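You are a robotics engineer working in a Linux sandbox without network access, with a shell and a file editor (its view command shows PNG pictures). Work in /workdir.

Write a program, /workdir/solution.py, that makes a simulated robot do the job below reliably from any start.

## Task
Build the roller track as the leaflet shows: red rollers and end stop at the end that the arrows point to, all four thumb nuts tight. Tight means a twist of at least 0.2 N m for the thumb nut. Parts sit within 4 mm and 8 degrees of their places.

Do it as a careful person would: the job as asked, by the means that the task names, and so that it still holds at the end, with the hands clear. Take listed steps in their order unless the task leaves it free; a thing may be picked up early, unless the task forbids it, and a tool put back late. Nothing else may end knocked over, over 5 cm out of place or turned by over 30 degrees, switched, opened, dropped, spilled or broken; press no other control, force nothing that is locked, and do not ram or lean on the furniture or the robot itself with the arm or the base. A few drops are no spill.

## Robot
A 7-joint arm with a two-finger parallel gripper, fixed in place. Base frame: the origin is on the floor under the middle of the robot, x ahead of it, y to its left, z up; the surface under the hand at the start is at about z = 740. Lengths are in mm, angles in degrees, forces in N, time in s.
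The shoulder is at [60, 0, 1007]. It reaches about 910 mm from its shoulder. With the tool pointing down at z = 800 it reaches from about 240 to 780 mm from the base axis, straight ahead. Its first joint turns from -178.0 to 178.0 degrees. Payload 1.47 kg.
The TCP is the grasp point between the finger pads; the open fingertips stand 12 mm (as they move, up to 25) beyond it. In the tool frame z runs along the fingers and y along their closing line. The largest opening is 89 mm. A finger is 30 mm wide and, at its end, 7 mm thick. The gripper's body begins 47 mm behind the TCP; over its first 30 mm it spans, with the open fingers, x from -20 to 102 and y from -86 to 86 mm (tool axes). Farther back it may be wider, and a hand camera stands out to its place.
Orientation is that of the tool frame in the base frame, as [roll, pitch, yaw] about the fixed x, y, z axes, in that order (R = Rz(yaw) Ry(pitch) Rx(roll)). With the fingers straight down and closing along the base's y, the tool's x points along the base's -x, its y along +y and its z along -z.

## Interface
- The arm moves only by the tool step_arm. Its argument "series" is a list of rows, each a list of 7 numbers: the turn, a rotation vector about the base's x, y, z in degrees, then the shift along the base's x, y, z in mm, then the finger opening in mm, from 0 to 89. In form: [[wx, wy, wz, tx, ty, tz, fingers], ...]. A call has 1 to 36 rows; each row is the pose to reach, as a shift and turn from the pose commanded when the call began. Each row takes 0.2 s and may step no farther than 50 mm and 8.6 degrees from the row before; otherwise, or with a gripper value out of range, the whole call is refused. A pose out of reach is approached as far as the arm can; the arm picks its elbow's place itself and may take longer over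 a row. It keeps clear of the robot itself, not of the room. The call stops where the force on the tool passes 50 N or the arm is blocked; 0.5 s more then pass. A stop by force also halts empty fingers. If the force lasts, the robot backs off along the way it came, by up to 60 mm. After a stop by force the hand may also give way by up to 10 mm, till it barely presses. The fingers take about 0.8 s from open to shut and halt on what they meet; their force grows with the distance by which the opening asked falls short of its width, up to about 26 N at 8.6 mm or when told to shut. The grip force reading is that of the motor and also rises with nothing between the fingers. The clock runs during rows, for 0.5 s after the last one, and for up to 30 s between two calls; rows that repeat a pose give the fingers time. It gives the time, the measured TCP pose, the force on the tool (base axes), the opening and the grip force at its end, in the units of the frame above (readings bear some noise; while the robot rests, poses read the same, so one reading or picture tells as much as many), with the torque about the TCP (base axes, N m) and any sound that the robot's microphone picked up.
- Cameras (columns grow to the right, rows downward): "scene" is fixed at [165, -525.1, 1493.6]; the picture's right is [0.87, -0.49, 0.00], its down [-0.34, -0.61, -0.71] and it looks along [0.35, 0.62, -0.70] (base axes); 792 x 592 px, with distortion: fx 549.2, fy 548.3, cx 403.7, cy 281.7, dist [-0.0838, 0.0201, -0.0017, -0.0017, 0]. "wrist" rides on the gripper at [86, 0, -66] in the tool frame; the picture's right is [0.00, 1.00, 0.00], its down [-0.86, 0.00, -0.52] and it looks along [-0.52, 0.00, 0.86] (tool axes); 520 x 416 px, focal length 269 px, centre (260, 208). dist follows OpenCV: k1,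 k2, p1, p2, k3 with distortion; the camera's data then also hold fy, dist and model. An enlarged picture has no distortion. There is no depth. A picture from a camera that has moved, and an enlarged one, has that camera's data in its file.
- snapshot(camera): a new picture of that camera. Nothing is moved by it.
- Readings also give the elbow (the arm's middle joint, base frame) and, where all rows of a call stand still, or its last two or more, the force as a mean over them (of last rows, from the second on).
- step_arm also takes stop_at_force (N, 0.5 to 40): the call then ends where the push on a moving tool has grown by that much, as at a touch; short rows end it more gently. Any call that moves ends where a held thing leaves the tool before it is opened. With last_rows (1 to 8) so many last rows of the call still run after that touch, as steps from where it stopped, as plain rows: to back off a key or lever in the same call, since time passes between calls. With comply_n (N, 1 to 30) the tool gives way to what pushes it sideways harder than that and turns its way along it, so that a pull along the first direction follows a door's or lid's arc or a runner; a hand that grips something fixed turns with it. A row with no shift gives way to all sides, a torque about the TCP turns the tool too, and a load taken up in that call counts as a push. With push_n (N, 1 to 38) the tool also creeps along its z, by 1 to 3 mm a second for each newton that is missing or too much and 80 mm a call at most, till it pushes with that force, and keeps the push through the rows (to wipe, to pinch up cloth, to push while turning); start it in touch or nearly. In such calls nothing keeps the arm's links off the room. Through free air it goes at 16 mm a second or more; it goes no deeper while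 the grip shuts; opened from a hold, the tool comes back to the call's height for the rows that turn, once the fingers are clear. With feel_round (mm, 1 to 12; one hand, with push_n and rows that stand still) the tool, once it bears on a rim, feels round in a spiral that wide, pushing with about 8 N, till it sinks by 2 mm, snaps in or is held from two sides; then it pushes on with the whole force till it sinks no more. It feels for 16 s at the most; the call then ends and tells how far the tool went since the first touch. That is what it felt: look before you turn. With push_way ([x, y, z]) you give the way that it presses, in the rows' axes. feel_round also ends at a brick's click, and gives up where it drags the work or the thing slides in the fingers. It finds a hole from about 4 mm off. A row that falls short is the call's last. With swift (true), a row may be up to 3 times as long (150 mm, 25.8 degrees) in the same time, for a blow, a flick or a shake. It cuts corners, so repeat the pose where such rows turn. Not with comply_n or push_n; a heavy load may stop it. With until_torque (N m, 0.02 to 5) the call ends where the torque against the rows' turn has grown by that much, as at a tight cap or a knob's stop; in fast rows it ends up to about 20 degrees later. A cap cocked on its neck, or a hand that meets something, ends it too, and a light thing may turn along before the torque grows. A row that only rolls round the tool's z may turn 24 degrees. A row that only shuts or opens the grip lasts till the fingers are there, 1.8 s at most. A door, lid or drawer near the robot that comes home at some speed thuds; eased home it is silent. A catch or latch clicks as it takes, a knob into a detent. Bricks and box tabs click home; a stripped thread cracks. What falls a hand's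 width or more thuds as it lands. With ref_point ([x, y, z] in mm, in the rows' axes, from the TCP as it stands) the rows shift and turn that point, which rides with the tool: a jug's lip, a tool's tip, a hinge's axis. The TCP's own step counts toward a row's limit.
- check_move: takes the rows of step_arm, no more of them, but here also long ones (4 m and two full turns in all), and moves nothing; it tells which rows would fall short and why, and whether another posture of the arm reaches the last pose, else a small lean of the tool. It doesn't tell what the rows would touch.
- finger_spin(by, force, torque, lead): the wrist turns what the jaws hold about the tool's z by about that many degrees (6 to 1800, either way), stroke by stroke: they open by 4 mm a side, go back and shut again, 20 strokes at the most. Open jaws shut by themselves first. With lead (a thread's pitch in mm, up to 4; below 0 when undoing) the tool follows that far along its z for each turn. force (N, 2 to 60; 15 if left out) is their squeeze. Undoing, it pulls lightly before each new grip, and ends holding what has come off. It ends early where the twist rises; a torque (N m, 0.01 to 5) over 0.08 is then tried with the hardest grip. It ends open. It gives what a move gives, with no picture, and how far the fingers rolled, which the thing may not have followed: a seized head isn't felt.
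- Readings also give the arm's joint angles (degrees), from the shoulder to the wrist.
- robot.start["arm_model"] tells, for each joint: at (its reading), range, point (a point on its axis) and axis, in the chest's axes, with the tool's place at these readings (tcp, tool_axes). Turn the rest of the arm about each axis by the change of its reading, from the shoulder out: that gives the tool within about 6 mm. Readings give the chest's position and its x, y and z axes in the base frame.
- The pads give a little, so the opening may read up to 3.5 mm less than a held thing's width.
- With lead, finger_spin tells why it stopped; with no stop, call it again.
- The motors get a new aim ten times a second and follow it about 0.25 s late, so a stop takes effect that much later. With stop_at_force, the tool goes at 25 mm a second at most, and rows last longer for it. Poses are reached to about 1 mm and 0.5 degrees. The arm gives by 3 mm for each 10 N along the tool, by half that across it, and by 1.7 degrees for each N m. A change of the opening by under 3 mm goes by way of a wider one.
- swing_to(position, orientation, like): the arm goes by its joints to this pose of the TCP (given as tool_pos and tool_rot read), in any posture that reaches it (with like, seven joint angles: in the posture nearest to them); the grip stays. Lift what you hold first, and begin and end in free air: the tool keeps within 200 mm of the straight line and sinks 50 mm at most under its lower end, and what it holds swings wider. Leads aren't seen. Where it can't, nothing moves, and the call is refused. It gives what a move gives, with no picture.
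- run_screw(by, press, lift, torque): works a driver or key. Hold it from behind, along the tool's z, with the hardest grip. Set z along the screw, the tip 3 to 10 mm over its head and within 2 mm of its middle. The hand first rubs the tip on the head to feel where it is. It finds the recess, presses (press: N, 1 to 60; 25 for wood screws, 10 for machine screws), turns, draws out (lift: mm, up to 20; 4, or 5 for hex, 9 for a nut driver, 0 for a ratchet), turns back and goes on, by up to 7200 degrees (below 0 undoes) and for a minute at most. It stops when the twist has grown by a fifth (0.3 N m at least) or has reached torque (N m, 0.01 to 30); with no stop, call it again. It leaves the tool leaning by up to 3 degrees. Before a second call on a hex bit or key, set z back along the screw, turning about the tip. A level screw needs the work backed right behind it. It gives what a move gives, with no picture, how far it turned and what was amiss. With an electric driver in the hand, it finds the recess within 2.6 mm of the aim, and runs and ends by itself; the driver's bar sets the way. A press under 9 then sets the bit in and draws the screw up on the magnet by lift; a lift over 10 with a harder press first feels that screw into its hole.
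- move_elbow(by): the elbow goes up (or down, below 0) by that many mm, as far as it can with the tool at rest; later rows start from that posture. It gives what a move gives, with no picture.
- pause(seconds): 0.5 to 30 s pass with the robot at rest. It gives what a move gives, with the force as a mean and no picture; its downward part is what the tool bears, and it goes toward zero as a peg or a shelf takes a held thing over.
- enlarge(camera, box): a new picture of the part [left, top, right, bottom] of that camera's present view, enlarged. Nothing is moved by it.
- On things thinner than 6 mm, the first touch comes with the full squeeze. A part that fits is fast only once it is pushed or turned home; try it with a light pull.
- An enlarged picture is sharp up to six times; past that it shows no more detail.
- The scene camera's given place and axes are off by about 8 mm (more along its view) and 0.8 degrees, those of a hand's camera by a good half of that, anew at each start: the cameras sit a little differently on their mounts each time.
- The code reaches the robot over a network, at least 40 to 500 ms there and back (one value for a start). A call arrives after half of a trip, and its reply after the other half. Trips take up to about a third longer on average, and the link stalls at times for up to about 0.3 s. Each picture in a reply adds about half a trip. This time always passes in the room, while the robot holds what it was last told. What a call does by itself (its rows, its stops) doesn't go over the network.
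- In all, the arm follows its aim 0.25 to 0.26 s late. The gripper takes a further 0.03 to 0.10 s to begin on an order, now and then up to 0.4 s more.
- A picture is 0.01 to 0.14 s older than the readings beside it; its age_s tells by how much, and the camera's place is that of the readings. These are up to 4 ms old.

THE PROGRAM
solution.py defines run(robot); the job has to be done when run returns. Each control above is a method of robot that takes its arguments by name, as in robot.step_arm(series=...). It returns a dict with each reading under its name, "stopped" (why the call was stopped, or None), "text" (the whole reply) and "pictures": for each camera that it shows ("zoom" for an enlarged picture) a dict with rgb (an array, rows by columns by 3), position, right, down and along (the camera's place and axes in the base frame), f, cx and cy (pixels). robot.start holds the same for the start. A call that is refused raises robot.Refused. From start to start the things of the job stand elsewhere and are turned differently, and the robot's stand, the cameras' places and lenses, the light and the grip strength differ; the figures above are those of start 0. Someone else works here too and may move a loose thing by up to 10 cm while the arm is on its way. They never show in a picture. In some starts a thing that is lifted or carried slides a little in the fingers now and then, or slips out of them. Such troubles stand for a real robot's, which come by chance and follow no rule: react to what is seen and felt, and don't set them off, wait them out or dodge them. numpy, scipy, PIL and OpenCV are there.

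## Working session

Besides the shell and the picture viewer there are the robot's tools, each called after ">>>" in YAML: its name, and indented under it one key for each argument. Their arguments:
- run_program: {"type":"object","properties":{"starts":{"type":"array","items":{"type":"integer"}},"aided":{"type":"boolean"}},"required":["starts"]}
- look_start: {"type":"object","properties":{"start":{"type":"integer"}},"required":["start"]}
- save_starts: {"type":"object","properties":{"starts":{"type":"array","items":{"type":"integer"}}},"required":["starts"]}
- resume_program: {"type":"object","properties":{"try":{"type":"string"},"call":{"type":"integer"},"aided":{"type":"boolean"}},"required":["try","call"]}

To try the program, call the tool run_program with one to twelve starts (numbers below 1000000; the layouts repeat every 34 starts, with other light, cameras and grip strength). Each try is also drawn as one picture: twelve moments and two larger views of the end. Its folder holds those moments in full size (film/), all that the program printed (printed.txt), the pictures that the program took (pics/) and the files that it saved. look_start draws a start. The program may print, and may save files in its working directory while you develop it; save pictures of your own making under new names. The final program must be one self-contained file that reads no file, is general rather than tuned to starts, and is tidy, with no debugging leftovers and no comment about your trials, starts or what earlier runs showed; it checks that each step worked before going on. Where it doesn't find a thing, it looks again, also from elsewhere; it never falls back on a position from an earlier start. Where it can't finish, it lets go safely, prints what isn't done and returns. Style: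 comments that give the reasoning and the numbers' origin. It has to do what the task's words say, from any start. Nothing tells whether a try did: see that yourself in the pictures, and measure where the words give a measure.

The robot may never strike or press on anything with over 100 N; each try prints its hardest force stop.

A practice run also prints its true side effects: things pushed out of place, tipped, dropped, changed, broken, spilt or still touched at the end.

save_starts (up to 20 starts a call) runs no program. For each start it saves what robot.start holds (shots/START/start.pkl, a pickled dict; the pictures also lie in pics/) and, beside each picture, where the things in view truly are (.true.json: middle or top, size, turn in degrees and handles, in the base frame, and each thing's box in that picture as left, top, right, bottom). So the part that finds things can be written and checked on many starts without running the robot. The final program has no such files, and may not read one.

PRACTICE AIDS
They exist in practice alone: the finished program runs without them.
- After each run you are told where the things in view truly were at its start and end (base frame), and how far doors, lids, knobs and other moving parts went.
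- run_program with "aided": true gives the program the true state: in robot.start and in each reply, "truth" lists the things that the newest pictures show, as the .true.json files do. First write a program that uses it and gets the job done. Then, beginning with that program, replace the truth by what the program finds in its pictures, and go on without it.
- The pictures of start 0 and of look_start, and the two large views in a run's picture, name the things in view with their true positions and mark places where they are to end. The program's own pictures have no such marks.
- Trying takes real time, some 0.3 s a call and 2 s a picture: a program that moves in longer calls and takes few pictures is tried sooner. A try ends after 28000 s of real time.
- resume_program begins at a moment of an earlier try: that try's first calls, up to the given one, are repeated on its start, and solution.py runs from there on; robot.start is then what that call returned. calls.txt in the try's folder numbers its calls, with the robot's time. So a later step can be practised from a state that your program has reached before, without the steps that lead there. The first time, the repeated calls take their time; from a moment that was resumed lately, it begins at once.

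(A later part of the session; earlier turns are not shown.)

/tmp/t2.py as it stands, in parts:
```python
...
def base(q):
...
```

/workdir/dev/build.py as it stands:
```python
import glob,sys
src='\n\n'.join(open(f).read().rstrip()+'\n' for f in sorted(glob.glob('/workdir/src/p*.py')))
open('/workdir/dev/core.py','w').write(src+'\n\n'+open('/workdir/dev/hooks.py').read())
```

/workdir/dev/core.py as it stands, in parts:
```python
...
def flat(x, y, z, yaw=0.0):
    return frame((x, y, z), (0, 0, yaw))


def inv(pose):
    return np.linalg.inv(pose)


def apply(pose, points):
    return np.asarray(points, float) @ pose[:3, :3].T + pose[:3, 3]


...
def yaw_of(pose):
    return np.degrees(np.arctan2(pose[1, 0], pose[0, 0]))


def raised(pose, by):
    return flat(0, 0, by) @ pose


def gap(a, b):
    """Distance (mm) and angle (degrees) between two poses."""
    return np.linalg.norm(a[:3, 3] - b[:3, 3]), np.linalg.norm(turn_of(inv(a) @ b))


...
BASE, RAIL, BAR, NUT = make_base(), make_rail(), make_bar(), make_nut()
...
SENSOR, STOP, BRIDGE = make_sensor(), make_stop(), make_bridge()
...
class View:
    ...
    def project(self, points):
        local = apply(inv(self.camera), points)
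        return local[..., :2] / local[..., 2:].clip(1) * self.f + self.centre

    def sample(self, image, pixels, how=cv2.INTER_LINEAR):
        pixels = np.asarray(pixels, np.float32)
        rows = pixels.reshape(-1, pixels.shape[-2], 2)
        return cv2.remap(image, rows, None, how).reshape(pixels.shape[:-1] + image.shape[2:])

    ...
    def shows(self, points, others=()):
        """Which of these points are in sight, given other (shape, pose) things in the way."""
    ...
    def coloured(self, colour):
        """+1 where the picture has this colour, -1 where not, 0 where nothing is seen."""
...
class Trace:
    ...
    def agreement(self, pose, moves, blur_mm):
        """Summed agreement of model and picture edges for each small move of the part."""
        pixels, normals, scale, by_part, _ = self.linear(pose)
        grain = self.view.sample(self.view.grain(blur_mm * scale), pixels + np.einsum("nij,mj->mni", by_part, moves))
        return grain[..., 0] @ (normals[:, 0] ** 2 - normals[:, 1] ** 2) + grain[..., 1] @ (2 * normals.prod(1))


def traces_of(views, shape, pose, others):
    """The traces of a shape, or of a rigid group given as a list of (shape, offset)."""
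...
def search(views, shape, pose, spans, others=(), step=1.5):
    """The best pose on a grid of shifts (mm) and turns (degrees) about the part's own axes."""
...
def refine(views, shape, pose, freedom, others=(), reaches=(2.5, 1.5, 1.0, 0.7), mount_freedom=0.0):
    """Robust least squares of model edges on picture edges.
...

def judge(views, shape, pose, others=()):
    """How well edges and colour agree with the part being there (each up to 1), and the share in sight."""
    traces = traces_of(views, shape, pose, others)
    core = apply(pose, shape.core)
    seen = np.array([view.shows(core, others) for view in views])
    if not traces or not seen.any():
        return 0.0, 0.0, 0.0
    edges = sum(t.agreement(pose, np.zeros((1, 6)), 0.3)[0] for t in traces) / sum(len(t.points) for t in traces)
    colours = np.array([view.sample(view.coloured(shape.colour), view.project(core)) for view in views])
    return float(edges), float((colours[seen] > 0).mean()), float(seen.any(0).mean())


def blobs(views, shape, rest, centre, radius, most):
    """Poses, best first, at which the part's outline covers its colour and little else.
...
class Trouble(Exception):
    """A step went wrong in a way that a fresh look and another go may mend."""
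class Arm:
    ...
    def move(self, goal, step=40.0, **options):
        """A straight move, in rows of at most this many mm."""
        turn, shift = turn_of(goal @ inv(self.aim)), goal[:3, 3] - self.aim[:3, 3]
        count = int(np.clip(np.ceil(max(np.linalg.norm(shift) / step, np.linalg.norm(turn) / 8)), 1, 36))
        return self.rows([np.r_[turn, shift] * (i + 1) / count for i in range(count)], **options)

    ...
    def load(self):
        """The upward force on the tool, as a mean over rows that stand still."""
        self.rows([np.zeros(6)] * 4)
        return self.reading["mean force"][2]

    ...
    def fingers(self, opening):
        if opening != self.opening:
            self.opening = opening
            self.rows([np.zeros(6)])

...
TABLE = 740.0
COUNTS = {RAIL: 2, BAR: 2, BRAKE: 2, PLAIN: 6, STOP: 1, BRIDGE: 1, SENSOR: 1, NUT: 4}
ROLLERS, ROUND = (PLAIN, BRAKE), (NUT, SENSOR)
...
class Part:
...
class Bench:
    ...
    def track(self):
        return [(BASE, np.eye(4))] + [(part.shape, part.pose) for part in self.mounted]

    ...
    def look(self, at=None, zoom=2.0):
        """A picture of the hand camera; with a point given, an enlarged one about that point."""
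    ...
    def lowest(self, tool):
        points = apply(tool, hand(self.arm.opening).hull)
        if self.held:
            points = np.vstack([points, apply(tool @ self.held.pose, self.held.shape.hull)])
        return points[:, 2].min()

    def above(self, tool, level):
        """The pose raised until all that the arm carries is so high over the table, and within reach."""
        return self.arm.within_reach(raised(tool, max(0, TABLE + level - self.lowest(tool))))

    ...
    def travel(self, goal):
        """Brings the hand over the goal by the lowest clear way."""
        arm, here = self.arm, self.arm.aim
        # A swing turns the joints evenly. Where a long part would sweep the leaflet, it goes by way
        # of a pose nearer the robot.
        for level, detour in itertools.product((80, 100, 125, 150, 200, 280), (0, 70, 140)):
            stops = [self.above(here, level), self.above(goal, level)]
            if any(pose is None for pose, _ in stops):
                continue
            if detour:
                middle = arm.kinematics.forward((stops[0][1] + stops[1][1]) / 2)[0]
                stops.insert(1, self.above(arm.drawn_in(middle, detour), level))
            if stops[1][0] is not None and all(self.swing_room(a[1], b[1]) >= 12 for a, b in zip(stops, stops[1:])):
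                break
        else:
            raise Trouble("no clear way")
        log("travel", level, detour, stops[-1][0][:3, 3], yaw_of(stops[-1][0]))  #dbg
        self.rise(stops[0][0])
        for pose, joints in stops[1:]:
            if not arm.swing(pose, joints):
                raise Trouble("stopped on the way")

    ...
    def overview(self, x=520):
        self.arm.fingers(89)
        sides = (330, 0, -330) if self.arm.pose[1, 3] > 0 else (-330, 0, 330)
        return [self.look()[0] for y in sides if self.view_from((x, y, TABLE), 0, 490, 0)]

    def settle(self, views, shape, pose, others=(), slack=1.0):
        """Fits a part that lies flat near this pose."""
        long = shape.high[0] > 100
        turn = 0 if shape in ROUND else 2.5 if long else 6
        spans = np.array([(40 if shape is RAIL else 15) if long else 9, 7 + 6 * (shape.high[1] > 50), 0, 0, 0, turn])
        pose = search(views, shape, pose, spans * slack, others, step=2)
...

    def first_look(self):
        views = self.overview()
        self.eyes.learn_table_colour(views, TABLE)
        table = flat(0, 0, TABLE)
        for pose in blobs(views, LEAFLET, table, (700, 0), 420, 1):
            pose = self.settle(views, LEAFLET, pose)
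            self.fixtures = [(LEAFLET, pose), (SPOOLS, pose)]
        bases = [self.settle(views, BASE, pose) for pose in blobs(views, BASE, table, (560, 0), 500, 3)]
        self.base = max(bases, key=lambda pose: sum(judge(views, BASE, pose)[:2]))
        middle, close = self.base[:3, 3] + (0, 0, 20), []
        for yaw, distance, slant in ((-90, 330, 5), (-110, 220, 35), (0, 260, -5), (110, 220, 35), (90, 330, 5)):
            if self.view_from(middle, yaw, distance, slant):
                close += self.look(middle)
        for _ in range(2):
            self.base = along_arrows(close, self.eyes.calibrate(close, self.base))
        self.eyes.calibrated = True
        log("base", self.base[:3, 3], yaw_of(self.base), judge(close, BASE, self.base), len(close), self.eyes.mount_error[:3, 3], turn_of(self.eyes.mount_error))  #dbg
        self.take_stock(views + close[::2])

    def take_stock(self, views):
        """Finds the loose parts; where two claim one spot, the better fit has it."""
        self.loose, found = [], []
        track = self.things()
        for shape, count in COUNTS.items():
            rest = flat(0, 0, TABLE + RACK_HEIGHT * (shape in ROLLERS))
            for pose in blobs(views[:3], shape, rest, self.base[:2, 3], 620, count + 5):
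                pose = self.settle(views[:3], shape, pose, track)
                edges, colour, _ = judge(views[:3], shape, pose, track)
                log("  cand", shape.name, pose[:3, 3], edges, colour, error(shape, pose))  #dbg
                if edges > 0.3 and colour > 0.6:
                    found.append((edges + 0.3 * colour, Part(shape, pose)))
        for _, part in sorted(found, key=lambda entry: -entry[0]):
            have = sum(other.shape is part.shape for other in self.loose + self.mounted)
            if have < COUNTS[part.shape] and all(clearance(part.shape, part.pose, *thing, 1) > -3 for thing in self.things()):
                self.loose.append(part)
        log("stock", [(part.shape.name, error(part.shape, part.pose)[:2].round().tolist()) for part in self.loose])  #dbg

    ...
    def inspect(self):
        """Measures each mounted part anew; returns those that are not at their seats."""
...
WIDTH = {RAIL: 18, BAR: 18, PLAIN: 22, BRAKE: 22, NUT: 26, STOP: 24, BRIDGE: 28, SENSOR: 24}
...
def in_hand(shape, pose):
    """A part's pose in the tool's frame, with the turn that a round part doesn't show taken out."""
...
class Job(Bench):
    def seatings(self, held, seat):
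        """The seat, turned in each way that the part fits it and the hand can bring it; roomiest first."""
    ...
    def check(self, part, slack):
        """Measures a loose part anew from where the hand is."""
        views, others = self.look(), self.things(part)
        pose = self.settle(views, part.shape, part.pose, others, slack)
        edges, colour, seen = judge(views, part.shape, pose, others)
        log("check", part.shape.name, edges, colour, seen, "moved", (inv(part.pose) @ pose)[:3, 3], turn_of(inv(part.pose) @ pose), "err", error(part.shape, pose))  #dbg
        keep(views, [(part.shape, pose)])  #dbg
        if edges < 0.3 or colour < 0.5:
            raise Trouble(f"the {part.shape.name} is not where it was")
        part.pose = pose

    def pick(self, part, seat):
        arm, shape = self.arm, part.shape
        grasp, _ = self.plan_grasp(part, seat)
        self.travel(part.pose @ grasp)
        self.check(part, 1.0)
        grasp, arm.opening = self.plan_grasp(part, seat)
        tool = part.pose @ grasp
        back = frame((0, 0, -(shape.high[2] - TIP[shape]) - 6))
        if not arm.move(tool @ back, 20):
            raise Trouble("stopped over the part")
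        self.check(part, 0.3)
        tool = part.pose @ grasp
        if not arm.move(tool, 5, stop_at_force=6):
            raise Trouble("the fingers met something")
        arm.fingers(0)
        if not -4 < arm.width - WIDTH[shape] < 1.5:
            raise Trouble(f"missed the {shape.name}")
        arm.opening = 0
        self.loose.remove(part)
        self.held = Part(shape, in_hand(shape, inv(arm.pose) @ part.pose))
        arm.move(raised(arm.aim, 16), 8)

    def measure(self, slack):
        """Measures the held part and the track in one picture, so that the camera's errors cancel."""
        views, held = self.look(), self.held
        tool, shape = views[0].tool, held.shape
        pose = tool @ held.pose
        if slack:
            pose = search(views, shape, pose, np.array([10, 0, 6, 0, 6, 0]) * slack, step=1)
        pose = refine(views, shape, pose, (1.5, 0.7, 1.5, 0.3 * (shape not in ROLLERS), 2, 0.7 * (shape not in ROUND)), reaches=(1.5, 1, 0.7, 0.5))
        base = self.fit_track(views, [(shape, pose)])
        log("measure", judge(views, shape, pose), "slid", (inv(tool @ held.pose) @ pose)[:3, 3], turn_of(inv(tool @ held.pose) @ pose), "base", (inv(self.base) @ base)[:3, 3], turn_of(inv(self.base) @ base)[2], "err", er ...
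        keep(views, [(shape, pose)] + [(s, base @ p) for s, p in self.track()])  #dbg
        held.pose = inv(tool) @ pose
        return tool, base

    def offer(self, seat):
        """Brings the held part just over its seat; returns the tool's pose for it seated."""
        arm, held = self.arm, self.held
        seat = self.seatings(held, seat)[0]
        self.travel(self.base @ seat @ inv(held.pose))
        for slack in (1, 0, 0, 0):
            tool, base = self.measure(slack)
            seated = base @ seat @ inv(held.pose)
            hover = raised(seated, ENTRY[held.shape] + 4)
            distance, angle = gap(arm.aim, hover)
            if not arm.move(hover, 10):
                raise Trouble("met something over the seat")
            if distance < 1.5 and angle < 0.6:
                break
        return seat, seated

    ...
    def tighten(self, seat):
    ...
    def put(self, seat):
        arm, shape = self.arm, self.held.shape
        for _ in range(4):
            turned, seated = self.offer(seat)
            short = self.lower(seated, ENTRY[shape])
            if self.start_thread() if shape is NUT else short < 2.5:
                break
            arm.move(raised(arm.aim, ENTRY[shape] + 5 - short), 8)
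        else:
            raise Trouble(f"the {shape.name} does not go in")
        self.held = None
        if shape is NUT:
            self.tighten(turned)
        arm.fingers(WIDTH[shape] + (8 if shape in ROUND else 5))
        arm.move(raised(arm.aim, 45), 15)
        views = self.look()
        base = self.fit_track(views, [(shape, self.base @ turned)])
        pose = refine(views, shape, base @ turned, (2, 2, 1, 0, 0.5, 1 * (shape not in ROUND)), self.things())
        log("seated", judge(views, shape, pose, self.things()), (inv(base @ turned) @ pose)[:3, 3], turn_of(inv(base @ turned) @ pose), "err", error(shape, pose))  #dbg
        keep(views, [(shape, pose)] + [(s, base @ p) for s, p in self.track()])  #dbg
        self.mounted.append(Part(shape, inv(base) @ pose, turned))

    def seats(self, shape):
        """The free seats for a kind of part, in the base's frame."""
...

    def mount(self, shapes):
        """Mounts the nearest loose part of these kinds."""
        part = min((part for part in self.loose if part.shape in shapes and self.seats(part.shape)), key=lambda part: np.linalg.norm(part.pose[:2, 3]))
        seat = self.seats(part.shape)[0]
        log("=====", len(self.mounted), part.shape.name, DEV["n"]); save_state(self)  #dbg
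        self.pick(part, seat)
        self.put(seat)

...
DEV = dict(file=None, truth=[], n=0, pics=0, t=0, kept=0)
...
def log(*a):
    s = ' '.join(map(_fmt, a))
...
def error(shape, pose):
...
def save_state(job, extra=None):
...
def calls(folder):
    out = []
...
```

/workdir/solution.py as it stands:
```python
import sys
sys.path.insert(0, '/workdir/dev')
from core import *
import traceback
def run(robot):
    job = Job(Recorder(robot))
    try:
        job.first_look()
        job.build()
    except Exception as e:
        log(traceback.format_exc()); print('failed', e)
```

View /workdir/start0/pics/000_scene.png

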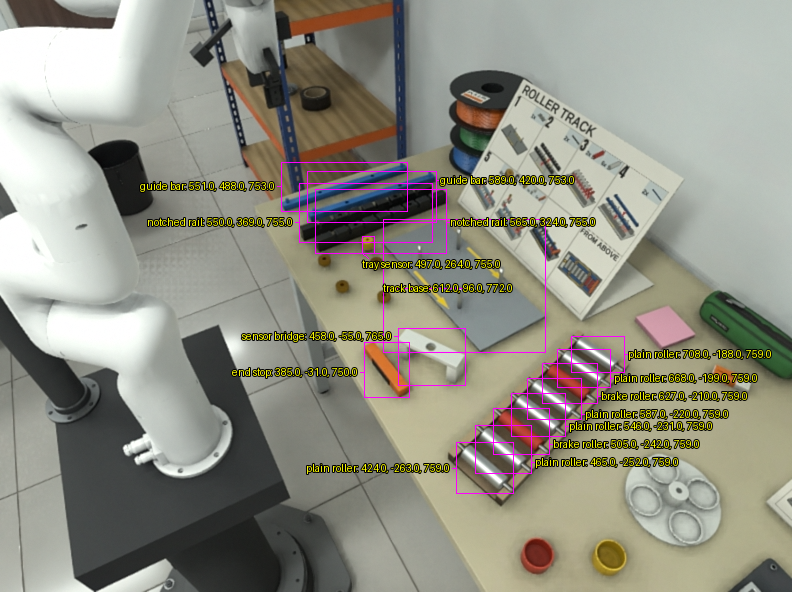

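```bash
cd /workdir && ls runs/011_start3 | head -50; grep -v '^   #' runs/011_start3/dev.log | grep -v cand | cut -c1-200 | head -90
```

```text
calls.pkl
calls.txt
dev.log
film
film.png
fit
pics
printed.txt
solution.py
state_0021.pkl
state_0038.pkl
state_0056.pkl
state_0074.pkl
state_0092.pkl
state_0110.pkl
state_0128.pkl
state_0146.pkl
state_0164.pkl
state_0182.pkl
state_0200.pkl
state_0218.pkl
state_0236.pkl
state_0306.pkl
state_0376.pkl
state_0446.pkl
state_0534.pkl
state_0551.pkl
travel 80 0 [ 480.46  330.   1128.58] -0.00
travel 80 0 [ 480.46    0.   1128.58] -0.00
travel 80 0 [ 480.46 -330.   1128.58] -0.00
travel 80 0 [647.89 156.3  990.29] -90.00
travel 80 0 [635.7  103.36 878.94] -110.00
travel 80 0 [594.68 136.84 913.66] -0.00
travel 80 0 [635.7  170.32 878.94] 110.00
travel 80 0 [647.89 117.38 990.29] 90.00
arrows [np.float32(142.27539), np.float32(-160.0)]
arrows [np.float32(142.21289), np.float32(-160.0)]
base [648.55 136.24 739.88] 99.52 (0.62 0.99 1.00) 10 [ 2.38 -0.04 -1.45] [-0.05 -0.29  0.37]
stock [('guide bar', [1.0, 1.0]), ('guide bar', [0.0, 0.0]), ('thumb nut', [nan, nan]), ('notched rail', [-0.0, 0.0]), ('thumb nut', [nan, nan]), ('thumb nut', [nan, nan]), ('end stop', [-1.0, 2.0]), 
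===== 0 notched rail 21
grasp 0.17 30 [ 0.    0.   34.13] [-0.  0.  0.]
travel 80 0 [397.05 324.04 832.3 ] 89.33
check notched rail 0.82 0.98 0.83 moved [-0.62  0.15 -0.03] [-0.   -0.   -0.01] err [-0.1  0.4 -0.1 -0.7]
grasp 0.00 30 [ 0.    0.   34.13] [-0.  0.  0.]
check notched rail 0.85 0.97 0.81 moved [-0.1  -0.12  0.1 ] [ 0.   -0.   -0.03] err [ 0.   0.3  0.  -0.7]
travel 80 0 [694.57 143.54 853.87] 99.44
measure (0.83 0.99 0.73) slid [-0.63  0.23 -0.11] [-0.02  0.16 -0.21] base [ 0.44 -0.03 -0.08] -0.07 err [-0.2  0.1 -0.  -0.7]
measure (0.80 1.00 0.73) slid [-0.    0.08  0.  ] [-0.01 -0.   -0.08] base [ 0.23 -0.18 -0.15] -0.07 err [ 0.3  0.6 -0.9 -0.7]
lower 0.40 [0.6, -0.3, -2.2] [-0.04, 0.03, -0.03] [-0.33 -0.02 -0.4 ]
seated (0.70 0.97 0.54) [-0.19 -0.25 -0.17] [ 0.    0.02 -0.23] err [ 0.4  0.4 -0.1 -0.7]
===== 1 notched rail 38
grasp 0.28 30 [ 0.    0.   34.13] [-0.  0.  0.]
travel 80 0 [623.52 359.49 845.11] 175.85
check notched rail 0.85 0.98 0.83 moved [ 0.07 -0.11 -0.22] [-0.   -0.    0.05] err [-0.5  0.6 -0.3 -0.1]
grasp 0.00 30 [ 0.    0.   34.13] [-0.  0.  0.]
check notched rail 0.84 0.97 0.81 moved [-0.2  -0.11  0.03] [-0.  0.  0.] err [-0.3  0.7 -0.3 -0.1]
travel 80 0 [601.6  128.39 854.48] 99.62
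measure (0.83 1.00 0.73) slid [-0.39  0.38  0.33] [-0.04  0.15  0.01] base [-0.19  0.01  0.  ] 0.05 err [-0.1  0.3  0.2 -0.2]
measure (0.79 1.00 0.73) slid [-0.19  0.04 -0.2 ] [-0.    0.09 -0.03] base [-0.03 -0.13  0.09] 0.04 err [ 0.1  0.3 -0.1 -0.2]
lower -0.21 [0.1, -0.2, -1.6] [-0.01, 0.0, -0.02] [-0.4  -0.38  0.21]
seated (0.73 1.00 0.52) [ 0.29  0.16 -0.15] [-0.    0.14  0.15] err [ 0.1  0.5 -0.6 -0.3]
===== 2 plain roller 56
grasp 0.20 34 [ 0.    0.   20.64] [-0.  0.  0.]
travel 80 0 [ 461.97 -202.28  845.11] 98.93
check plain roller 0.58 1.00 1.00 moved [-0.4  -0.34  0.18] [-0.    0.    0.07] err [-0.6  1.4 -0.1 -0. ]
grasp 0.00 34 [ 0.    0.   20.64] [-0.  0.  0.]
check plain roller 0.61 1.00 1.00 moved [ 0.15 -0.18  0.08] [-0.    0.   -0.02] err [-0.5  1.6 -0.1 -0. ]
travel 80 0 [667.88  18.59 851.39] 9.64
measure (0.59 0.92 1.00) slid [-1.67 -0.34 -0.92] [-0.    0.92 -0.11] base [ 0.22 -0.59  0.07] 0.06 err [-0.3  0.8 -0.9 -0.5]
measure (0.63 0.95 1.00) slid [ 0.03 -0.   -0.06] [ 0.   -0.13 -0.03] base [ 0.27 -0.78 -0.12] 0.08 err [-0.   0.1 -1.4 -0.6]
lower 0.08 [0.0, 0.6, 0.4] [-0.01, 0.06, -0.01] [-0.12 -0.15 -0.08]
seated (0.75 1.00 1.00) [0.54 0.48 0.36] [-0.    0.13 -0.21] err [ 0.6  0.1  0.1 -0.6]
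===== 3 plain roller 74
grasp 0.32 34 [-0.   -0.   20.64] [ -0.  -0. 180.]
travel 80 0 [ 503.54 -195.53  844.99] -80.67
check plain roller 0.51 1.00 1.00 moved [-1.8  -0.18  0.15] [-0.   -0.   -0.46] err [ 0.  -0.3 -0.1 -0.1]
grasp 0.00 34 [-0.   -0.   20.64] [ -0.  -0. 180.]
check plain roller 0.57 1.00 1.00 moved [-0.1   0.05  0.13] [ 0.   -0.    0.13] err [-0.  -0.4  0.   0. ]
travel 80 0 [662.73  52.5  851.62] 9.41
measure (0.56 0.82 1.00) slid [ 0.03  0.14 -0.49] [ 0.   -0.56 -0.26] base [ 0.43 -0.63 -0.06] 0.06 err [ 0.   0.8 -0.1  0.3]
measure (0.59 0.90 1.00) slid [ 0.11 -0.12 -0.19] [-0.   -0.01 -0.06] base [ 0.22 -0.56 -0.15] 0.05 err [-0.1  0.5 -0.4  0.1]
lower 0.01 [0.3, 1.1, 0.4] [0.0, 0.07, -0.01] [ 0.31 -0.21 -0.01]
seated (0.75 1.00 1.00) [-0.43 -0.04  0.31] [ 0.   -0.2   0.02] err [-0.2  0.4  0.2 -0.3]
===== 4 red roller 92
grasp 0.32 34 [-0.   -0.   20.64] [ -0.  -0. 180.]
travel 80 0 [ 544.59 -189.69  844.99] -80.83
check red roller 0.58 1.00 1.00 moved [-0.91 -0.74  0.14] [-0.   -0.   -0.26] err [-0.5 -0.5 -0.1 -0.1]
grasp 0.00 34 [-0.   -0.   20.64] [ -0.  -0. 180.]
check red roller 0.65 1.00 1.00 moved [0.09 0.11 0.01] [-0.   -0.   -0.02] err [-0.7 -0.4 -0.  -0.1]
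travel 80 0 [628.38 253.92 851.87] 9.63
measure (0.69 0.82 1.00) slid [ 0.01 -0.26 -0.79] [ 0.   -0.19  0.08] base [-0.11  0.36  0.21] 0.01 err [-0.3  0.2 -0.1 -0.4]
measure (0.69 0.82 1.00) slid [ 0.08 -0.02  0.  ] [-0.   -0.4  -0.06] base [-0.09  0.11  0.01] 0.05 err [ 0.3  0.6 -0.2 -0.4]
lower 0.29 [0.2, -0.6, 0.3] [-0.01, 0.07, 0.01] [ 0.34 -0.15 -0.29]
seated (0.78 1.00 1.00) [-0.6  -0.42  0.32] [-0.   -0.26  0.01] err [ 0.2 -0.   0.4 -0.5]
===== 5 plain roller 110
grasp 0.24 34 [-0.   -0.   20.64] [ -0.  -0. 180.]
travel 80 0 [ 586.77 -182.84  844.99] -81.06
check plain roller 0.51 1.00 1.00 moved [-0.93  0.21  0.11] [-0.   -0.   -0.14] err [-0.3 -0.8 -0.3 -0.2]
grasp 0.00 34 [-0.   -0.   20.64] [ -0.  -0. 180.]
check plain roller 0.57 1.00 1.00 moved [ 0.19 -0.21  0.19] [-0.   -0.    0.17] err [-0.1 -0.6 -0.1 -0. ]
travel 80 0 [657.31  85.92 852.21] 9.65
measure (0.53 0.74 1.00) slid [ 0.77  0.26 -1.25] [ 0.   -1.2  -0.04] base [-0.09 -0.43 -0.09] 0.06 err [-0.8  0.5 -1.5  0.2]
measure (0.59 0.82 1.00) slid [-0.14 -0.07  0.12] [-0.    0.1  -0.04] base [-0.04 -0.53 -0.06] 0.09 err [-0.6  0.3 -1.5 -0.6]
lower -0.34 [0.3, 0.6, 1.4] [0.03, 0.06, 0.0] [0.11 0.03 0.35]
seated (0.78 1.00 1.00) [-1.03 -0.25  0.31] [ 0.   -0.21 -0.18] err [ 0.7  0.7  0.3 -0.6]
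===== 6 plain roller 128
grasp 0.33 34 [-0.   -0.   20.64] [ -0.  -0. 180.]
travel 80 0 [ 628.16 -176.39  844.99] -81.63
check plain roller 0.52 1.00 1.00 moved [-0.9  -0.02  0.15] [ 0.   -0.    0.55] err [ 0.3 -0.3 -0.2 -0.1]
grasp 0.00 34 [-0.   -0.   20.64] [ -0.  -0. 180.]
check plain roller 0.61 1.00 1.00 moved [ 0.34 -0.24  0.04] [ 0.  -0.   0.1] err [ 0.5  0.1 -0.1  0. ]
travel 80 0 [651.05 119.75 851.35] 9.39
measure (0.56 0.67 1.00) slid [ 0.57 -0.14 -1.2 ] [ 0.   -1.17 -0.35] base [-0.54 -0.33  0.16] 0.11 err [-0.9  0.3 -1.2 -0.1]
measure (0.56 0.74 1.00) slid [-0.18 -0.05  0.11] [-0.    0.19 -0.08] base [-0.55 -0.38  0.07] 0.10 err [-0.8  0.7 -1.   0.2]
lower -0.56 [-0.6, -0.8, 0.8] [-0.03, 0.04, 0.03] [0.23 0.34 0.56]
seated (0.77 1.00 1.00) [-1.05 -0.27  0.22] [ 0.   -0.23  0.13] err [ 0.9  0.4  0.  -0.3]
===== 7 red roller 146
```

```bash
cd /workdir && grep -n '=====' runs/011_start3/dev.log; awk '/===== 12 /,/===== 13 /' runs/011_start3/dev.log | cut -c1-230 | sed -n '1,200p' | awk 'NR<30 || NR>68'
```

```text
74:===== 0 notched rail 21
97:===== 1 notched rail 38
121:===== 2 plain roller 56
145:===== 3 plain roller 74
169:===== 4 red roller 92
193:===== 5 plain roller 110
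217:===== 6 plain roller 128
241:===== 7 red roller 146
265:===== 8 plain roller 164
289:===== 9 plain roller 182
313:===== 10 guide bar 200
337:===== 11 guide bar 218
361:===== 12 thumb nut 236
440:===== 13 thumb nut 306
519:===== 14 thumb nut 376
598:===== 15 thumb nut 446
713:===== 16 sensor bridge 534
737:===== 17 tray sensor 551
===== 12 thumb nut 236
grasp 0.01 38 [ 0.    0.   29.02] [ -0.   0. -75.]
travel 80 0 [424.36 126.99 845.11] -75.00
   #237 swing  t 439.00 [424.3, 127.2, 845.2] [-179.9, -0.1, -75.2] F [-0.4, 0.0, 0.5] g 23.30 0.00
check thumb nut 0.82 1.00 1.00 moved [-0.39 -0.96 -0.01] [-0.  0.  0.] err [nan nan nan nan]
grasp 0.00 38 [ 0.    0.   29.02] [ -0.   0. -75.]
   #239 step_ [-0.0, 0.0, 0.0, -0.4, -1.0, -58.0, 38.0] t 442.10 [424.2, 126.9, 787.9] [-180.0, -0.1, -75.2] F [0.2, 0.7, -0.4] g 37.90 0.10
check thumb nut 0.78 1.00 1.00 moved [-0.02 -0.12 -0.06] [-0.  0.  0.] err [nan nan nan nan]
   #241 step_ [-0.0, 0.0, 0.0, -0.0, -0.1, -18.0, 38.0] t 444.90 [424.3, 125.8, 769.6] [-180.0, -0.1, -75.2] F [-0.6, 0.1, 0.4] g 38.40 0.00
   #242 step_ [0.0, 0.0, 0.0, 0.0, 0.0, 0.0, 0.0] t 446.60 [424.3, 125.6, 769.6] [-180.0, -0.1, -75.2] F [0.1, 0.9, -0.2] g 25.90 28.00
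   #243 step_ [0.0, 0.0, 0.0, 0.0, 0.0, 16.0, 0.0] t 448.10 [423.6, 125.5, 785.8] [-179.9, -0.1, -75.2] F [0.1, 0.0, -0.5] g 25.90 27.80
travel 80 0 [705.68  76.97 849.49] 144.52
   #244 step_ [0.0, 0.0, 0.0, 0.0, 0.0, 64.4, 0.0] t 450.30 [424.1, 126.2, 850.5] [-180.0, -0.1, -75.2] F [0.2, 0.0, -1.3] g 25.90 28.10
   #245 swing  t 456.00 [705.9, 77.0, 850.2] [-179.8, -0.1, 144.5] F [1.1, 0.3, -0.1] g 25.90 28.20
measure (0.87 1.00 1.00) slid [-1.65  0.16 -1.84] [-0.01  0.37 -0.  ] base [-0.32 -0.04 -0.73] 0.12 err [nan nan nan nan]
   #247 step_ [0.2, 0.3, 0.1, -0.9, 0.8, -10.0, 0.0] t 459.20 [704.7, 77.7, 840.1] [-179.8, -0.1, 144.5] F [-0.1, 0.0, -1.1] g 25.90 27.90
measure (0.87 1.00 1.00) slid [0.15 0.01 0.17] [-0.    0.09 -0.  ] base [-0.38  0.03 -0.63] 0.13 err [nan nan nan nan]
   #249 step_ [0.1, 0.1, 0.0, 0.1, -0.2, -0.1, 0.0] t 461.90 [704.8, 77.6, 839.8] [-179.7, -0.6, 144.5] F [0.0, -0.3, -0.4] g 25.90 27.30
   #250 step_ [0.0, 0.0, 0.0, 0.0, 0.0, -16.0, 0.0] t 464.00 [705.4, 77.6, 833.5] [-180.0, -0.6, 144.5] F [-0.9, 0.8, -0.5] g 25.50 28.30 stopped in row 5: the force 
lower 7.08 [-0.9, 0.8, -0.5] [0.03, -0.04, 0.02] [-0.3   0.28 -7.08]
   #251 step_ [0.0, 0.0, 0.0, 0.0, 0.0, -0.8, 0.0] t 465.50 [705.3, 77.5, 833.5] [179.9, -0.5, 144.5] F [3.1, 0.5, -0.3] g 25.50 27.50
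   #252 step_ [0.0, -0.0, -170.0, 2.9, -1.5, -0.6, 0.0] t 470.90 [708.0, 76.2, 832.7] [-179.9, -0.3, -25.4] F [0.6, 0.1, 1.3] g 25.10 27.90
   #253 step_ [-0.0, 0.0, -0.0, 0.0, 0.0, 2.5, 0.0] t 472.20 [708.0, 76.2, 832.8] [-180.0, -0.4, -25.3] F [2.8, -0.3, -3.1] g 25.10 27.90
   #254 step_ [0.0, 0.0, 0.0, 0.0, 0.0, 0.0, 0.0] t 474.10 [708.0, 76.2, 832.8] [180.0, -0.4, -25.2] F [1.1, 1.2, -5.8] g 25.10 28.20
   #255 step_ [-0.0, 0.0, -0.0, 0.0, 0.0, -2.0, 0.0] t 475.60 [708.1, 76.2, 832.8] [180.0, -0.4, -25.2] F [-0.3, -0.7, -5.7] g 25.10 28.10
thread 170 4.71
   #256 step_ [0.0, 0.0, 0.0, 0.0, 0.0, 0.0, 34.0] t 477.10 [708.2, 75.4, 833.7] [-179.9, -0.4, -25.2] F [0.4, 0.0, 0.2] g 33.70 0.10
   #257 step_ [0.3, 0.5, -0.0, -2.1, 0.8, 0.0, 34.0] t 478.40 [705.8, 76.7, 833.2] [-179.9, 0.1, -25.2] F [-0.5, -0.7, 0.0] g 33.70 0.20
   #258 step_ [0.0, 0.0, 170.2, 0.0, 0.0, 0.0, 34.0] t 481.10 [705.5, 76.9, 832.4] [-179.9, 0.1, 145.2] F [-0.6, 0.2, 0.2] g 33.70 0.10
   #297 step_ [-0.2, -0.0, 0.0, -0.3, 0.1, 1.8, 34.0] t 569.20 [706.5, 77.6, 826.7] [-180.0, -0.3, 96.5] F [0.3, -0.1, 0.4] g 34.30 0.00
   #298 step_ [-0.0, -0.0, 48.2, 0.0, 0.0, 0.0, 34.0] t 571.00 [705.7, 77.9, 826.8] [180.0, -0.1, 144.8] F [0.2, -0.4, -0.1] g 34.30 0.00
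   #299 step_ [0.0, 0.0, 0.0, 0.0, 0.0, 0.0, 0.0] t 572.60 [705.6, 77.7, 826.5] [180.0, -0.2, 144.6] F [0.2, -1.1, 0.0] g 25.70 28.40
   #300 step_ [0.0, 0.0, -90.0, 0.0, 0.0, 0.0, 0.0] t 577.40 [706.7, 76.8, 826.4] [179.9, -0.2, 54.6] F [3.3, -1.5, 0.1] g 26.10 27.80
   #301 step_ [0.0, 0.0, 0.0, 0.0, 0.0, 0.0, 34.0] t 578.80 [705.6, 77.6, 826.4] [179.9, -0.3, 54.6] F [0.6, 0.3, -0.3] g 33.90 0.10
   #302 step_ [0.0, 0.0, 0.0, 0.0, 0.0, 0.0, 0.0] t 580.50 [706.5, 77.2, 826.6] [179.7, -0.3, 54.6] F [1.3, -0.8, 0.4] g 25.80 27.80
   #303 step_ [0.0, 0.0, -45.0, 0.0, 0.0, 0.0, 0.0] t 584.50 [706.3, 77.0, 826.5] [179.7, -0.3, 39.2] F [1.0, -0.6, 0.4] g 25.00 28.00 stopped in row 11: the torque grew by the amount asked; the commanded pose is now the measured 
twist 0.27 True
   #304 step_ [0.0, 0.0, 0.0, 0.0, 0.0, 0.0, 34.0] t 586.00 [706.3, 77.1, 826.5] [179.7, -0.3, 39.2] F [-0.8, -0.7, 0.9] g 34.10 0.00
   #305 step_ [-0.0, -0.0, 0.0, 0.0, 0.0, 45.0, 34.0] t 587.60 [706.4, 76.9, 870.9] [179.6, -0.3, 39.2] F [0.5, 0.7, 0.1] g 34.10 0.00
seated (0.80 1.00 1.00) [ 0.41 -0.54  0.09] [ 0. -0. -0.] err [nan nan nan nan]
===== 13 thumb nut 306
```

```bash
cd /workdir && awk '/===== 16 /,0' runs/011_start3/dev.log | cut -c1-230; python3 - <<'E'
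import sys; sys.path.insert(0,'dev')
from core import *
c=calls('runs/011_start3')
print(c[0][2].keys())
print(c[40][2]['text'])
E
```

```text
===== 16 sensor bridge 534
grasp 0.20 40 [ 0.    0.   60.96] [-0.  0.  0.]
travel 80 0 [481.23  17.05 832.3 ] 89.49
   #535 swing  t 1092.40 [480.9, 16.9, 832.1] [179.9, 0.1, 89.2] F [0.0, -0.8, -0.5] g 88.70 0.00
check sensor bridge 0.81 1.00 1.00 moved [-0.71 -0.56 -0.02] [-0.   -0.   -1.24] err [-0.2  0.3 -0.3 -0.7]
grasp 0.01 40 [ 0.    0.   60.96] [-0.  0.  0.]
   #537 step_ [0.0, -0.0, -1.2, 0.6, -0.7, -11.8, 40.0] t 1095.20 [481.3, 15.8, 820.9] [179.9, 0.1, 88.4] F [-0.7, 0.6, 0.2] g 40.40 0.00
check sensor bridge 0.71 0.60 1.00 moved [ 0.06  0.12 -0.14] [-0.   -0.   -0.08] err [-0.3  0.4 -0.5 -0.8]
   #539 step_ [0.0, -0.0, -0.1, -0.1, 0.1, -19.8, 40.0] t 1098.00 [481.5, 16.4, 800.3] [179.9, 0.1, 88.4] F [-0.1, -0.3, -0.1] g 40.40 0.00
   #540 step_ [0.0, 0.0, 0.0, 0.0, 0.0, 0.0, 0.0] t 1099.70 [481.5, 16.4, 800.6] [179.9, 0.1, 88.4] F [0.0, 0.1, -0.4] g 28.10 27.40
   #541 step_ [-0.0, 0.0, 0.0, 0.0, 0.0, 16.0, 0.0] t 1101.20 [481.4, 16.0, 816.7] [179.9, 0.1, 88.4] F [-0.4, 0.1, -0.4] g 28.10 27.80
travel 80 0 [673.56 -10.05 880.91] 9.94
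   #542 step_ [-0.0, 0.0, 0.0, 0.0, 0.0, 64.4, 0.0] t 1102.90 [481.1, 16.2, 881.3] [179.9, 0.1, 88.4] F [-0.2, -0.2, -0.6] g 28.10 27.50
   #543 swing  t 1105.70 [673.6, -9.9, 881.1] [179.7, -0.1, 10.0] F [0.2, -0.3, -0.5] g 28.10 28.60
measure (0.73 0.54 1.00) slid [-0.31  0.07  0.41] [ 0.   -0.18 -0.14] base [-0.11 -0.57 -0.03] 0.03 err [-0.5 -0.  -0.6 -0.3]
   #545 step_ [-0.0, 0.2, 0.2, 1.2, 0.0, -9.5, 0.0] t 1108.90 [674.3, -10.0, 870.9] [-179.9, 0.3, 10.1] F [0.1, 0.0, -1.0] g 28.10 27.80
measure (0.73 0.50 1.00) slid [0.16 0.01 0.13] [-0.01 -0.04  0.03] base [ 0.1  -0.61  0.04] 0.07 err [ 0.3  0.2 -0.2 -0.3]
   #547 step_ [0.0, 0.0, 0.0, 0.0, 0.2, -0.1, 0.0] t 1111.80 [674.6, -10.1, 871.1] [180.0, 0.3, 10.1] F [0.4, 0.5, -0.6] g 28.10 27.80
   #548 step_ [0.0, 0.0, 0.0, 0.0, 0.0, -18.0, 0.0] t 1115.20 [675.2, -10.2, 856.3] [180.0, 0.2, 10.1] F [0.2, 0.5, 0.7] g 28.10 28.20 stopped in row 9: the force 
lower -0.06 [0.2, 0.5, 0.7] [0.03, -0.05, 0.01] [0.41 0.44 0.06]
   #549 step_ [0.0, 0.0, 0.0, 0.0, 0.0, 0.0, 33.0] t 1116.70 [675.2, -10.2, 856.3] [180.0, 0.2, 10.1] F [0.0, 0.0, 0.1] g 33.30 0.10
   #550 step_ [0.0, 0.0, 0.0, 0.0, 0.0, 45.0, 33.0] t 1118.30 [674.4, -10.4, 900.6] [180.0, 0.2, 10.1] F [-0.5, 0.9, 0.0] g 33.30 0.00
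seated (0.74 1.00 1.00) [ 0.15  0.19 -0.4 ] [-0.   -0.18  0.03] err [-0.7  0.2 -0.4 -0.2]
pegs [-148.43  -47.83] [-148.71   46.58] 94.41
===== 17 tray sensor 551
grasp 0.02 36 [-0.    0.   39.08] [-0. -0. 30.]
travel 80 0 [487.95 115.68 844.63] 30.00
   #552 swing  t 1122.20 [487.5, 115.8, 844.9] [179.8, -0.1, 29.9] F [0.2, 0.0, -0.6] g 33.30 0.10
check tray sensor 0.78 0.83 1.00 moved [ 0.64 -0.43  0.  ] [ 0. -0. -0.] err [ -0.4   0.2  -0.2 -33. ]
grasp 0.00 36 [-0.    0.   39.08] [-0. -0. 30.]
   #554 step_ [0.0, -0.0, -0.0, 0.6, -0.4, -44.1, 36.0] t 1125.30 [488.5, 115.6, 801.0] [179.9, 0.0, 29.9] F [-0.3, -0.1, 0.0] g 36.20 0.00
check tray sensor 0.79 0.44 1.00 moved [ 0.43 -0.14  0.  ] [-0.  0.  0.] err [  0.    0.1  -0.2 -33. ]
Traceback (most recent call last):
  File "solution.py", line 9, in run
    job.build()
    ~~~~~~~~~^^
  File "/workdir/dev/core.py", line 1193, in build
    self.mount(shapes)
    ~~~~~~~~~~^^^^^^^^
  File "/workdir/dev/core.py", line 1185, in mount
    self.pick(part, seat)
    ~~~~~~~~~^^^^^^^^^^^^
  File "/workdir/dev/core.py", line 1031, in pick
    self.check(part, 0.3)
    ~~~~~~~~~~^^^^^^^^^^^
  File "/workdir/dev/core.py", line 1018, in check
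    raise Trouble(f"the {part.shape.name} is not where it was")
core.Trouble: the tray sensor is not where it was

dict_keys(['stopped', 'text', 't', 'tool_pos', 'tool_rot', 'force', 'moment', 'grip_width', 'grasp_force', 'joint angles', 'elbow', 'chest position', 'chest axes', 'truth', 'pictures', 'arm_model'])
t: 90.0
tool_pos: [623.0, 359.4, 845.3]
tool_rot: [-179.9, 0.0, 176.1]
force: [-0.5, 0.6, 0.2]
moment: [0.02, 0.0, -0.01]
grip_width: 22.3
grasp_force: 0.0
joint angles: [32.6, 46.9, 0.0, 68.6, 0.0, 64.6, -143.5]
elbow: [270.9, 135.3, 1166.7]
chest position: [0.0, 0.1, 1007.2]
chest axes: [[1.0, 0.0001, 0.0], [-0.0001, 1.0, 0.0], [0.0, 0.0, 1.0]]
```

```bash
cd /workdir && python3 - <<'E'
import re
def sub(path, a, b, n=1):
    s=open(path).read(); assert a in s, (path, a); open(path,'w').write(s.replace(a,b,n))
# 1. travel from the actual joints
sub('src/p5_bench.py', '''            stops = [self.above(here, level), self.above(goal, level)]
''', '''            stops = [self.above(here, level), self.above(goal, level)]
            if self.lowest(here) > TABLE + level - 3:
                stops[0] = here, np.array(arm.reading["joint angles"])
''')
sub('src/p5_bench.py', '''        self.take_stock(views + close[::2])
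''', '''        self.take_stock(views)

    def survey(self):
        views = self.overview()
        pose = search(views, self.track(), self.base, (14, 14, 0, 0, 0, 4), step=2)
        pose = refine(views, self.track(), pose, (5, 5, 0.5, 0, 0, 2))
        log("survey base", (inv(self.base) @ pose)[:3, 3], yaw_of(inv(self.base) @ pose), judge(views, BASE, pose, [(s, pose @ p) for s, p in self.track()[1:]]), error(BASE, pose))  #dbg
        if gap(pose, self.base)[0] > 3:
            self.base = pose
        self.take_stock(views)
''')
sub('src/p5_bench.py', '''            rest = flat(0, 0, TABLE + RACK_HEIGHT * (shape in ROLLERS))
            for pose in blobs(views[:3], shape, rest, self.base[:2, 3], 620, count + 5):
                pose = self.settle(views[:3], shape, pose, track)
                edges, colour, _ = judge(views[:3], shape, pose, track)
                log("  cand", shape.name, pose[:3, 3], edges, colour, error(shape, pose))  #dbg
                if edges > 0.3 and colour > 0.6:
                    found.append((edges + 0.3 * colour, Part(shape, pose)))
''', '''            count -= sum(part.shape is shape for part in self.mounted)
            for height in ((RACK_HEIGHT, 11) if shape in ROLLERS else (0,)) * (count > 0):
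                for pose in blobs(views, shape, flat(0, 0, TABLE + height), self.base[:2, 3], 620, COUNTS[shape] + 4):
                    pose = self.settle(views, shape, pose, track)
                    edges, colour, _ = judge(views, shape, pose, track)
                    log("  cand", shape.name, pose[:3, 3], edges, colour, error(shape, pose))  #dbg
                    if edges > 0.3 and colour > 0.6:
                        found.append((edges + 0.3 * colour, Part(shape, pose)))
''')
sub('src/p6_job.py', '''        if edges < 0.3 or colour < 0.5:
''', '''        if edges < 0.35 or edges + 0.5 * colour < 0.75:
''')
sub('src/p6_job.py', '''        if not arm.move(tool @ back, 20):''', '''        if not arm.move(tool @ back, 20, stop_at_force=6):''')
sub('src/p6_job.py', '''        self.held = Part(shape, in_hand(shape, inv(arm.pose) @ part.pose))
        arm.move(raised(arm.aim, 16), 8)
''', '''        self.held = Part(shape, in_hand(shape, inv(arm.pose) @ part.pose))
        self.origin = part.pose
        if not arm.move(raised(arm.aim, 16), 8):
            raise Trouble("stopped on the way up")
''')
sub('src/p6_job.py', '''        if slack:
            pose = search(views, shape, pose, np.array([10, 0, 6, 0, 6, 0]) * slack, step=1)
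        pose = refine(views, shape, pose, (1.5, 0.7, 1.5, 0.3 * (shape not in ROLLERS), 2, 0.7 * (shape not in ROUND)), reaches=(1.5, 1, 0.7, 0.5))
''', '''        if not self.holding():
            raise Trouble(f"the {shape.name} has slipped out")
        freedom = (1.5, 0.7, 1.5, 0.3 * (shape not in ROLLERS), 2, 0.7 * (shape not in ROUND))
        starts = [pose] + [search(views, shape, pose, spans, step=1) for spans in ((4, 0, 3, 0, 2, 0), (12, 0, 10, 0, 8, 0))[:1 + slack]]
        fits = [refine(views, shape, start, freedom, reaches=(1.5, 1, 0.7, 0.5)) for start in starts]
        pose = max(fits, key=lambda fit: judge(views, shape, fit)[0] - 0.003 * sum(gap(fit, starts[0])))
''')
sub('src/p6_job.py', '''    def measure(self, slack):''', '''    def holding(self):
        return abs(self.arm.width - WIDTH[self.held.shape]) < 4.5

    def measure(self, slack):''')
sub('src/p6_job.py', '''        seat = self.seatings(held, seat)[0]
''', '''        seat = next(iter(self.seatings(held, seat)), None)
        if seat is None:
            raise Trouble(f"the {held.shape.name} can't be seated as it is held")
''')
sub('src/p6_job.py', '''            if not arm.move(hover, 10):''', '''            if not arm.move(hover, 10, stop_at_force=5):''')
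sub('src/p6_job.py', '''        if shape is NUT:
            self.tighten(turned)
''', '''        if shape is NUT and not DEV.get("quick"):
            self.tighten(turned)
        elif shape is NUT:  #dbg
            turned = raised(turned, 6)  #dbg
''')
s=open('src/p6_job.py').read()
i=s.index('    def mount(self, shapes):')
s=s[:i]+'''    def recover(self):
        arm = self.arm
        if self.held and self.holding():
            held = self.held
            self.measure(1)
            tool = self.origin @ inv(held.pose)
            self.travel(tool)
            arm.move(raised(tool, -6), 5, stop_at_force=4)
        self.held = None
        arm.fingers(int(min(89, arm.width + 8)))
        arm.move(raised(arm.aim, max(0, TABLE + 120 - self.lowest(arm.aim))), 15)
        arm.fingers(89)
        self.look()  #dbg
        self.survey()

    def mount(self, shapes):
        """Mounts the nearest loose part of these kinds."""
        for _ in range(4):
            try:
                parts = [part for part in self.loose if part.shape in shapes and self.seats(part.shape)]
                if not parts:
                    raise Trouble("no part found")
                part = min(parts, key=lambda part: np.linalg.norm(part.pose[:2, 3]))
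                seat = self.seats(part.shape)[0]
                log("=====", len(self.mounted), part.shape.name, DEV["n"]); save_state(self)  #dbg
                self.pick(part, seat)
                self.put(seat)
                return True
            except Trouble as trouble:
                log("TROUBLE", trouble); save_state(self)  #dbg
                self.look()  #dbg
                self.recover()
        return False

    def build(self):
        for shapes in ((RAIL,), ROLLERS, (BAR,), (NUT,), (BRIDGE,), (SENSOR,), (STOP,)):
            while any(self.seats(shape) for shape in shapes):
                if not self.mount(shapes):
                    return
        self.inspect()
'''
open('src/p6_job.py','w').write(s)
sub('solution.py','''    try:
''','''    DEV['quick'] = True
    try:
''')
E
python3 dev/build.py && python3 - <<'E'
import sys; sys.path.insert(0,'/workdir/dev')
from core import *
import json,glob
j=json.load(open(glob.glob('/workdir/shots/0/pics/*scene*.true.json')[0]))
print(j if isinstance(j,dict) and len(str(j))<3000 else str(j)[:1500])
E
cat runs/011_start3/printed.txt | tail -30
```

```text
{'time_s': 0.0, 'things': [{'name': 'track base', 'centre': [612.0, 96.0, 772.0], 'size': [340.0, 150.0, 65.0], 'yaw': -87.0, 'tilt': 0, 'foot_top_z': [740.0, 805.0], 'box': [383, 219, 545, 352]}, {'name': 'notched rail', 'centre': [565.0, 324.0, 755.0], 'size': [320.0, 18.0, 30.0], 'yaw': 2.0, 'tilt': 0, 'foot_top_z': [740.0, 770.0], 'box': [315, 189, 446, 253]}, {'name': 'guide bar', 'centre': [589.0, 420.0, 753.0], 'size': [320.0, 18.0, 27.0], 'yaw': -1.0, 'tilt': 0, 'foot_top_z': [740.0, 767.0], 'box': [307, 171, 436, 222]}, {'name': 'notched rail', 'centre': [550.0, 369.0, 755.0], 'size': [320.0, 18.0, 30.0], 'yaw': 0.0, 'tilt': 0, 'foot_top_z':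 [740.0, 770.0], 'box': [299, 183, 432, 242]}, {'name': 'guide bar', 'centre': [551.0, 488.0, 753.0], 'size': [320.0, 18.0, 27.0], 'yaw': -1.0, 'tilt': 0, 'foot_top_z': [740.0, 767.0], 'box': [281, 162, 407, 211]}, {'name': 'plain roller', 'centre': [424.0, -263.0, 759.0], 'size': [22.0, 22.0, 102.0], 'yaw': 15.0, 'tilt': 90, 'foot_top_z': [748.0, 770.0], 'box': [456, 442, 513, 493]}, {'name': 'plain roller', 'centre': [465.0, -252.0, 759.0], 'size': [22.0, 22.0, 102.0], 'yaw': 15.0, 'tilt': 90, 'foot_top_z': [748.0, 770.0], 'box': [475, 425, 531, 473]}, {'name': 'plain roller', 'centre': [546.0, -231.0, 759.0], 'size': [22.0, 22.0, 102.0], 'yaw': 15.0, 'tilt': 90, 'foot_top_z': [748.0, 770.0], 'box': [511, 393, 565, 436]}, {'name': 'plain roller', 'centre': [587.0, -220.0, 759.0], 'size': [22.0, 22.0, 102.0], 'yaw': 15.0, 'tilt': 90, 'foot_top_z': [748.0, 770.0], 'box': [527, 378, 581, 419]}, {'name': 'plain roller', 'centre': [668.0, -199.0, 759.0], 'size': [22.0, 22.0, 102.0], 'yaw': 15.0, 'tilt': 90, 'foot_top_z': [748.0, 770.0], 'box': [557, 349, 610, 387]}, {'name': 'plain roller', 'centre': [708.0, -188.0, 759.0], 'size': [22.0, 22.0, 102.0], 'yaw': 15.0, 'tilt': 90, 'foot_top_z': [748.0, 770.0], 'box': [571, 336, 624, 372]}, {'name': 'brake roller', 'centre': [505.0, -242.0, 759.0], 'size': [22.0, 22.0, 102.0], 'yaw': 15.0, 'tilt': 90, 'foot_top_z': [748.0, 770.0], 'box': [493, 408, 549, 454]}, {'name': 'brake roller', 'centre': [627.0, -210.0, 759.0], 'size': [22.0, 22.0, 102.0], 'yaw': 15.0, 'tilt': 90, 'foot_top_z': [748.0, 770.0], 'box': [542, 363, 597, 403]}, {'name': 'end stop', 'centre': [385.0, -31.0, 750.0], 'size': [24.0, 112.0, 20.0], 'yaw': -176.0, 'tilt': 0, 'foot_top_z': [740.0, 760.0], 'box': [364, 342, 409, 397]}, {'name': 'sensor bridge', 'centre':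 [458.0, -55.0, 765.0], 'size': [28.0, 112.0, 50.0], 'yaw': 29.0, 'tilt': 0, 'foot_top_z': [740.0, 790.0], 'box': [398, 328, 465, 385]}, {'name': 'tray sensor', 'centre': [497.0, 264.0, 755.0], 'size': [24.0, 24.0, 30.0], 'yaw': -83.0, 'tilt': 0, 'foot_top_z': [740.0, 770.0], 'box': [362, 236, 374, 253]}]}
failed the tray sensor is not where it was
```

```bash
cd /workdir && python3 - <<'E'
def sub(path, a, b, n=1):
    s=open(path).read(); assert a in s, (path, a); open(path,'w').write(s.replace(a,b,n))
sub('src/p3_vision.py', '''def judge(views, shape, pose, others=()):
    """How well edges and colour agree with the part being there (each up to 1), and the share in sight."""
    traces = traces_of(views, shape, pose, others)
    core = apply(pose, shape.core)
    seen = np.array([view.shows(core, others) for view in views])
    if not traces or not seen.any():
        return 0.0, 0.0, 0.0
    edges = sum(t.agreement(pose, np.zeros((1, 6)), 0.3)[0] for t in traces) / sum(len(t.points) for t in traces)
    colours = np.array([view.sample(view.coloured(shape.colour), view.project(core)) for view in views])
    return float(edges), float((colours[seen] > 0).mean()), float(seen.any(0).mean())
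''', '''def edge_score(views, shape, pose, others=()):
    """Near 1 where all the edges in sight are in the pictures, near 0 where they are not."""
    traces = traces_of(views, shape, pose, others)
    return float(sum(t.agreement(pose, np.zeros((1, 6)), 0.3)[0] for t in traces) / max(1, sum(len(t.points) for t in traces)))


def judge(views, shape, pose, others=()):
    """How well edges and colour agree with the part being there (each up to 1), and the share in sight."""
    core = apply(pose, shape.core)
    seen = np.array([view.shows(core, others) for view in views])
    colours = np.array([view.sample(view.coloured(shape.colour), view.project(core)) for view in views])
    return edge_score(views, shape, pose, others), float((colours[seen] > 0).sum() / max(1, seen.sum())), float(seen.any(0).mean())
''')
sub('src/p6_job.py', '''"base", (inv(self.base) @ base)[:3, 3],''', '''"base", edge_score(views, self.track(), base, [(shape, pose)]), (inv(self.base) @ base)[:3, 3],''')
E
python3 dev/build.py && python3 -c "
import sys; sys.path.insert(0,'/workdir/dev')
import core" && cat solution.py
```

```text
import sys
sys.path.insert(0, '/workdir/dev')
from core import *
import traceback
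def run(robot):
    job = Job(Recorder(robot))
    DEV['quick'] = True
    try:
        job.first_look()
        job.build()
    except Exception as e:
        log(traceback.format_exc()); print('failed', e)
```

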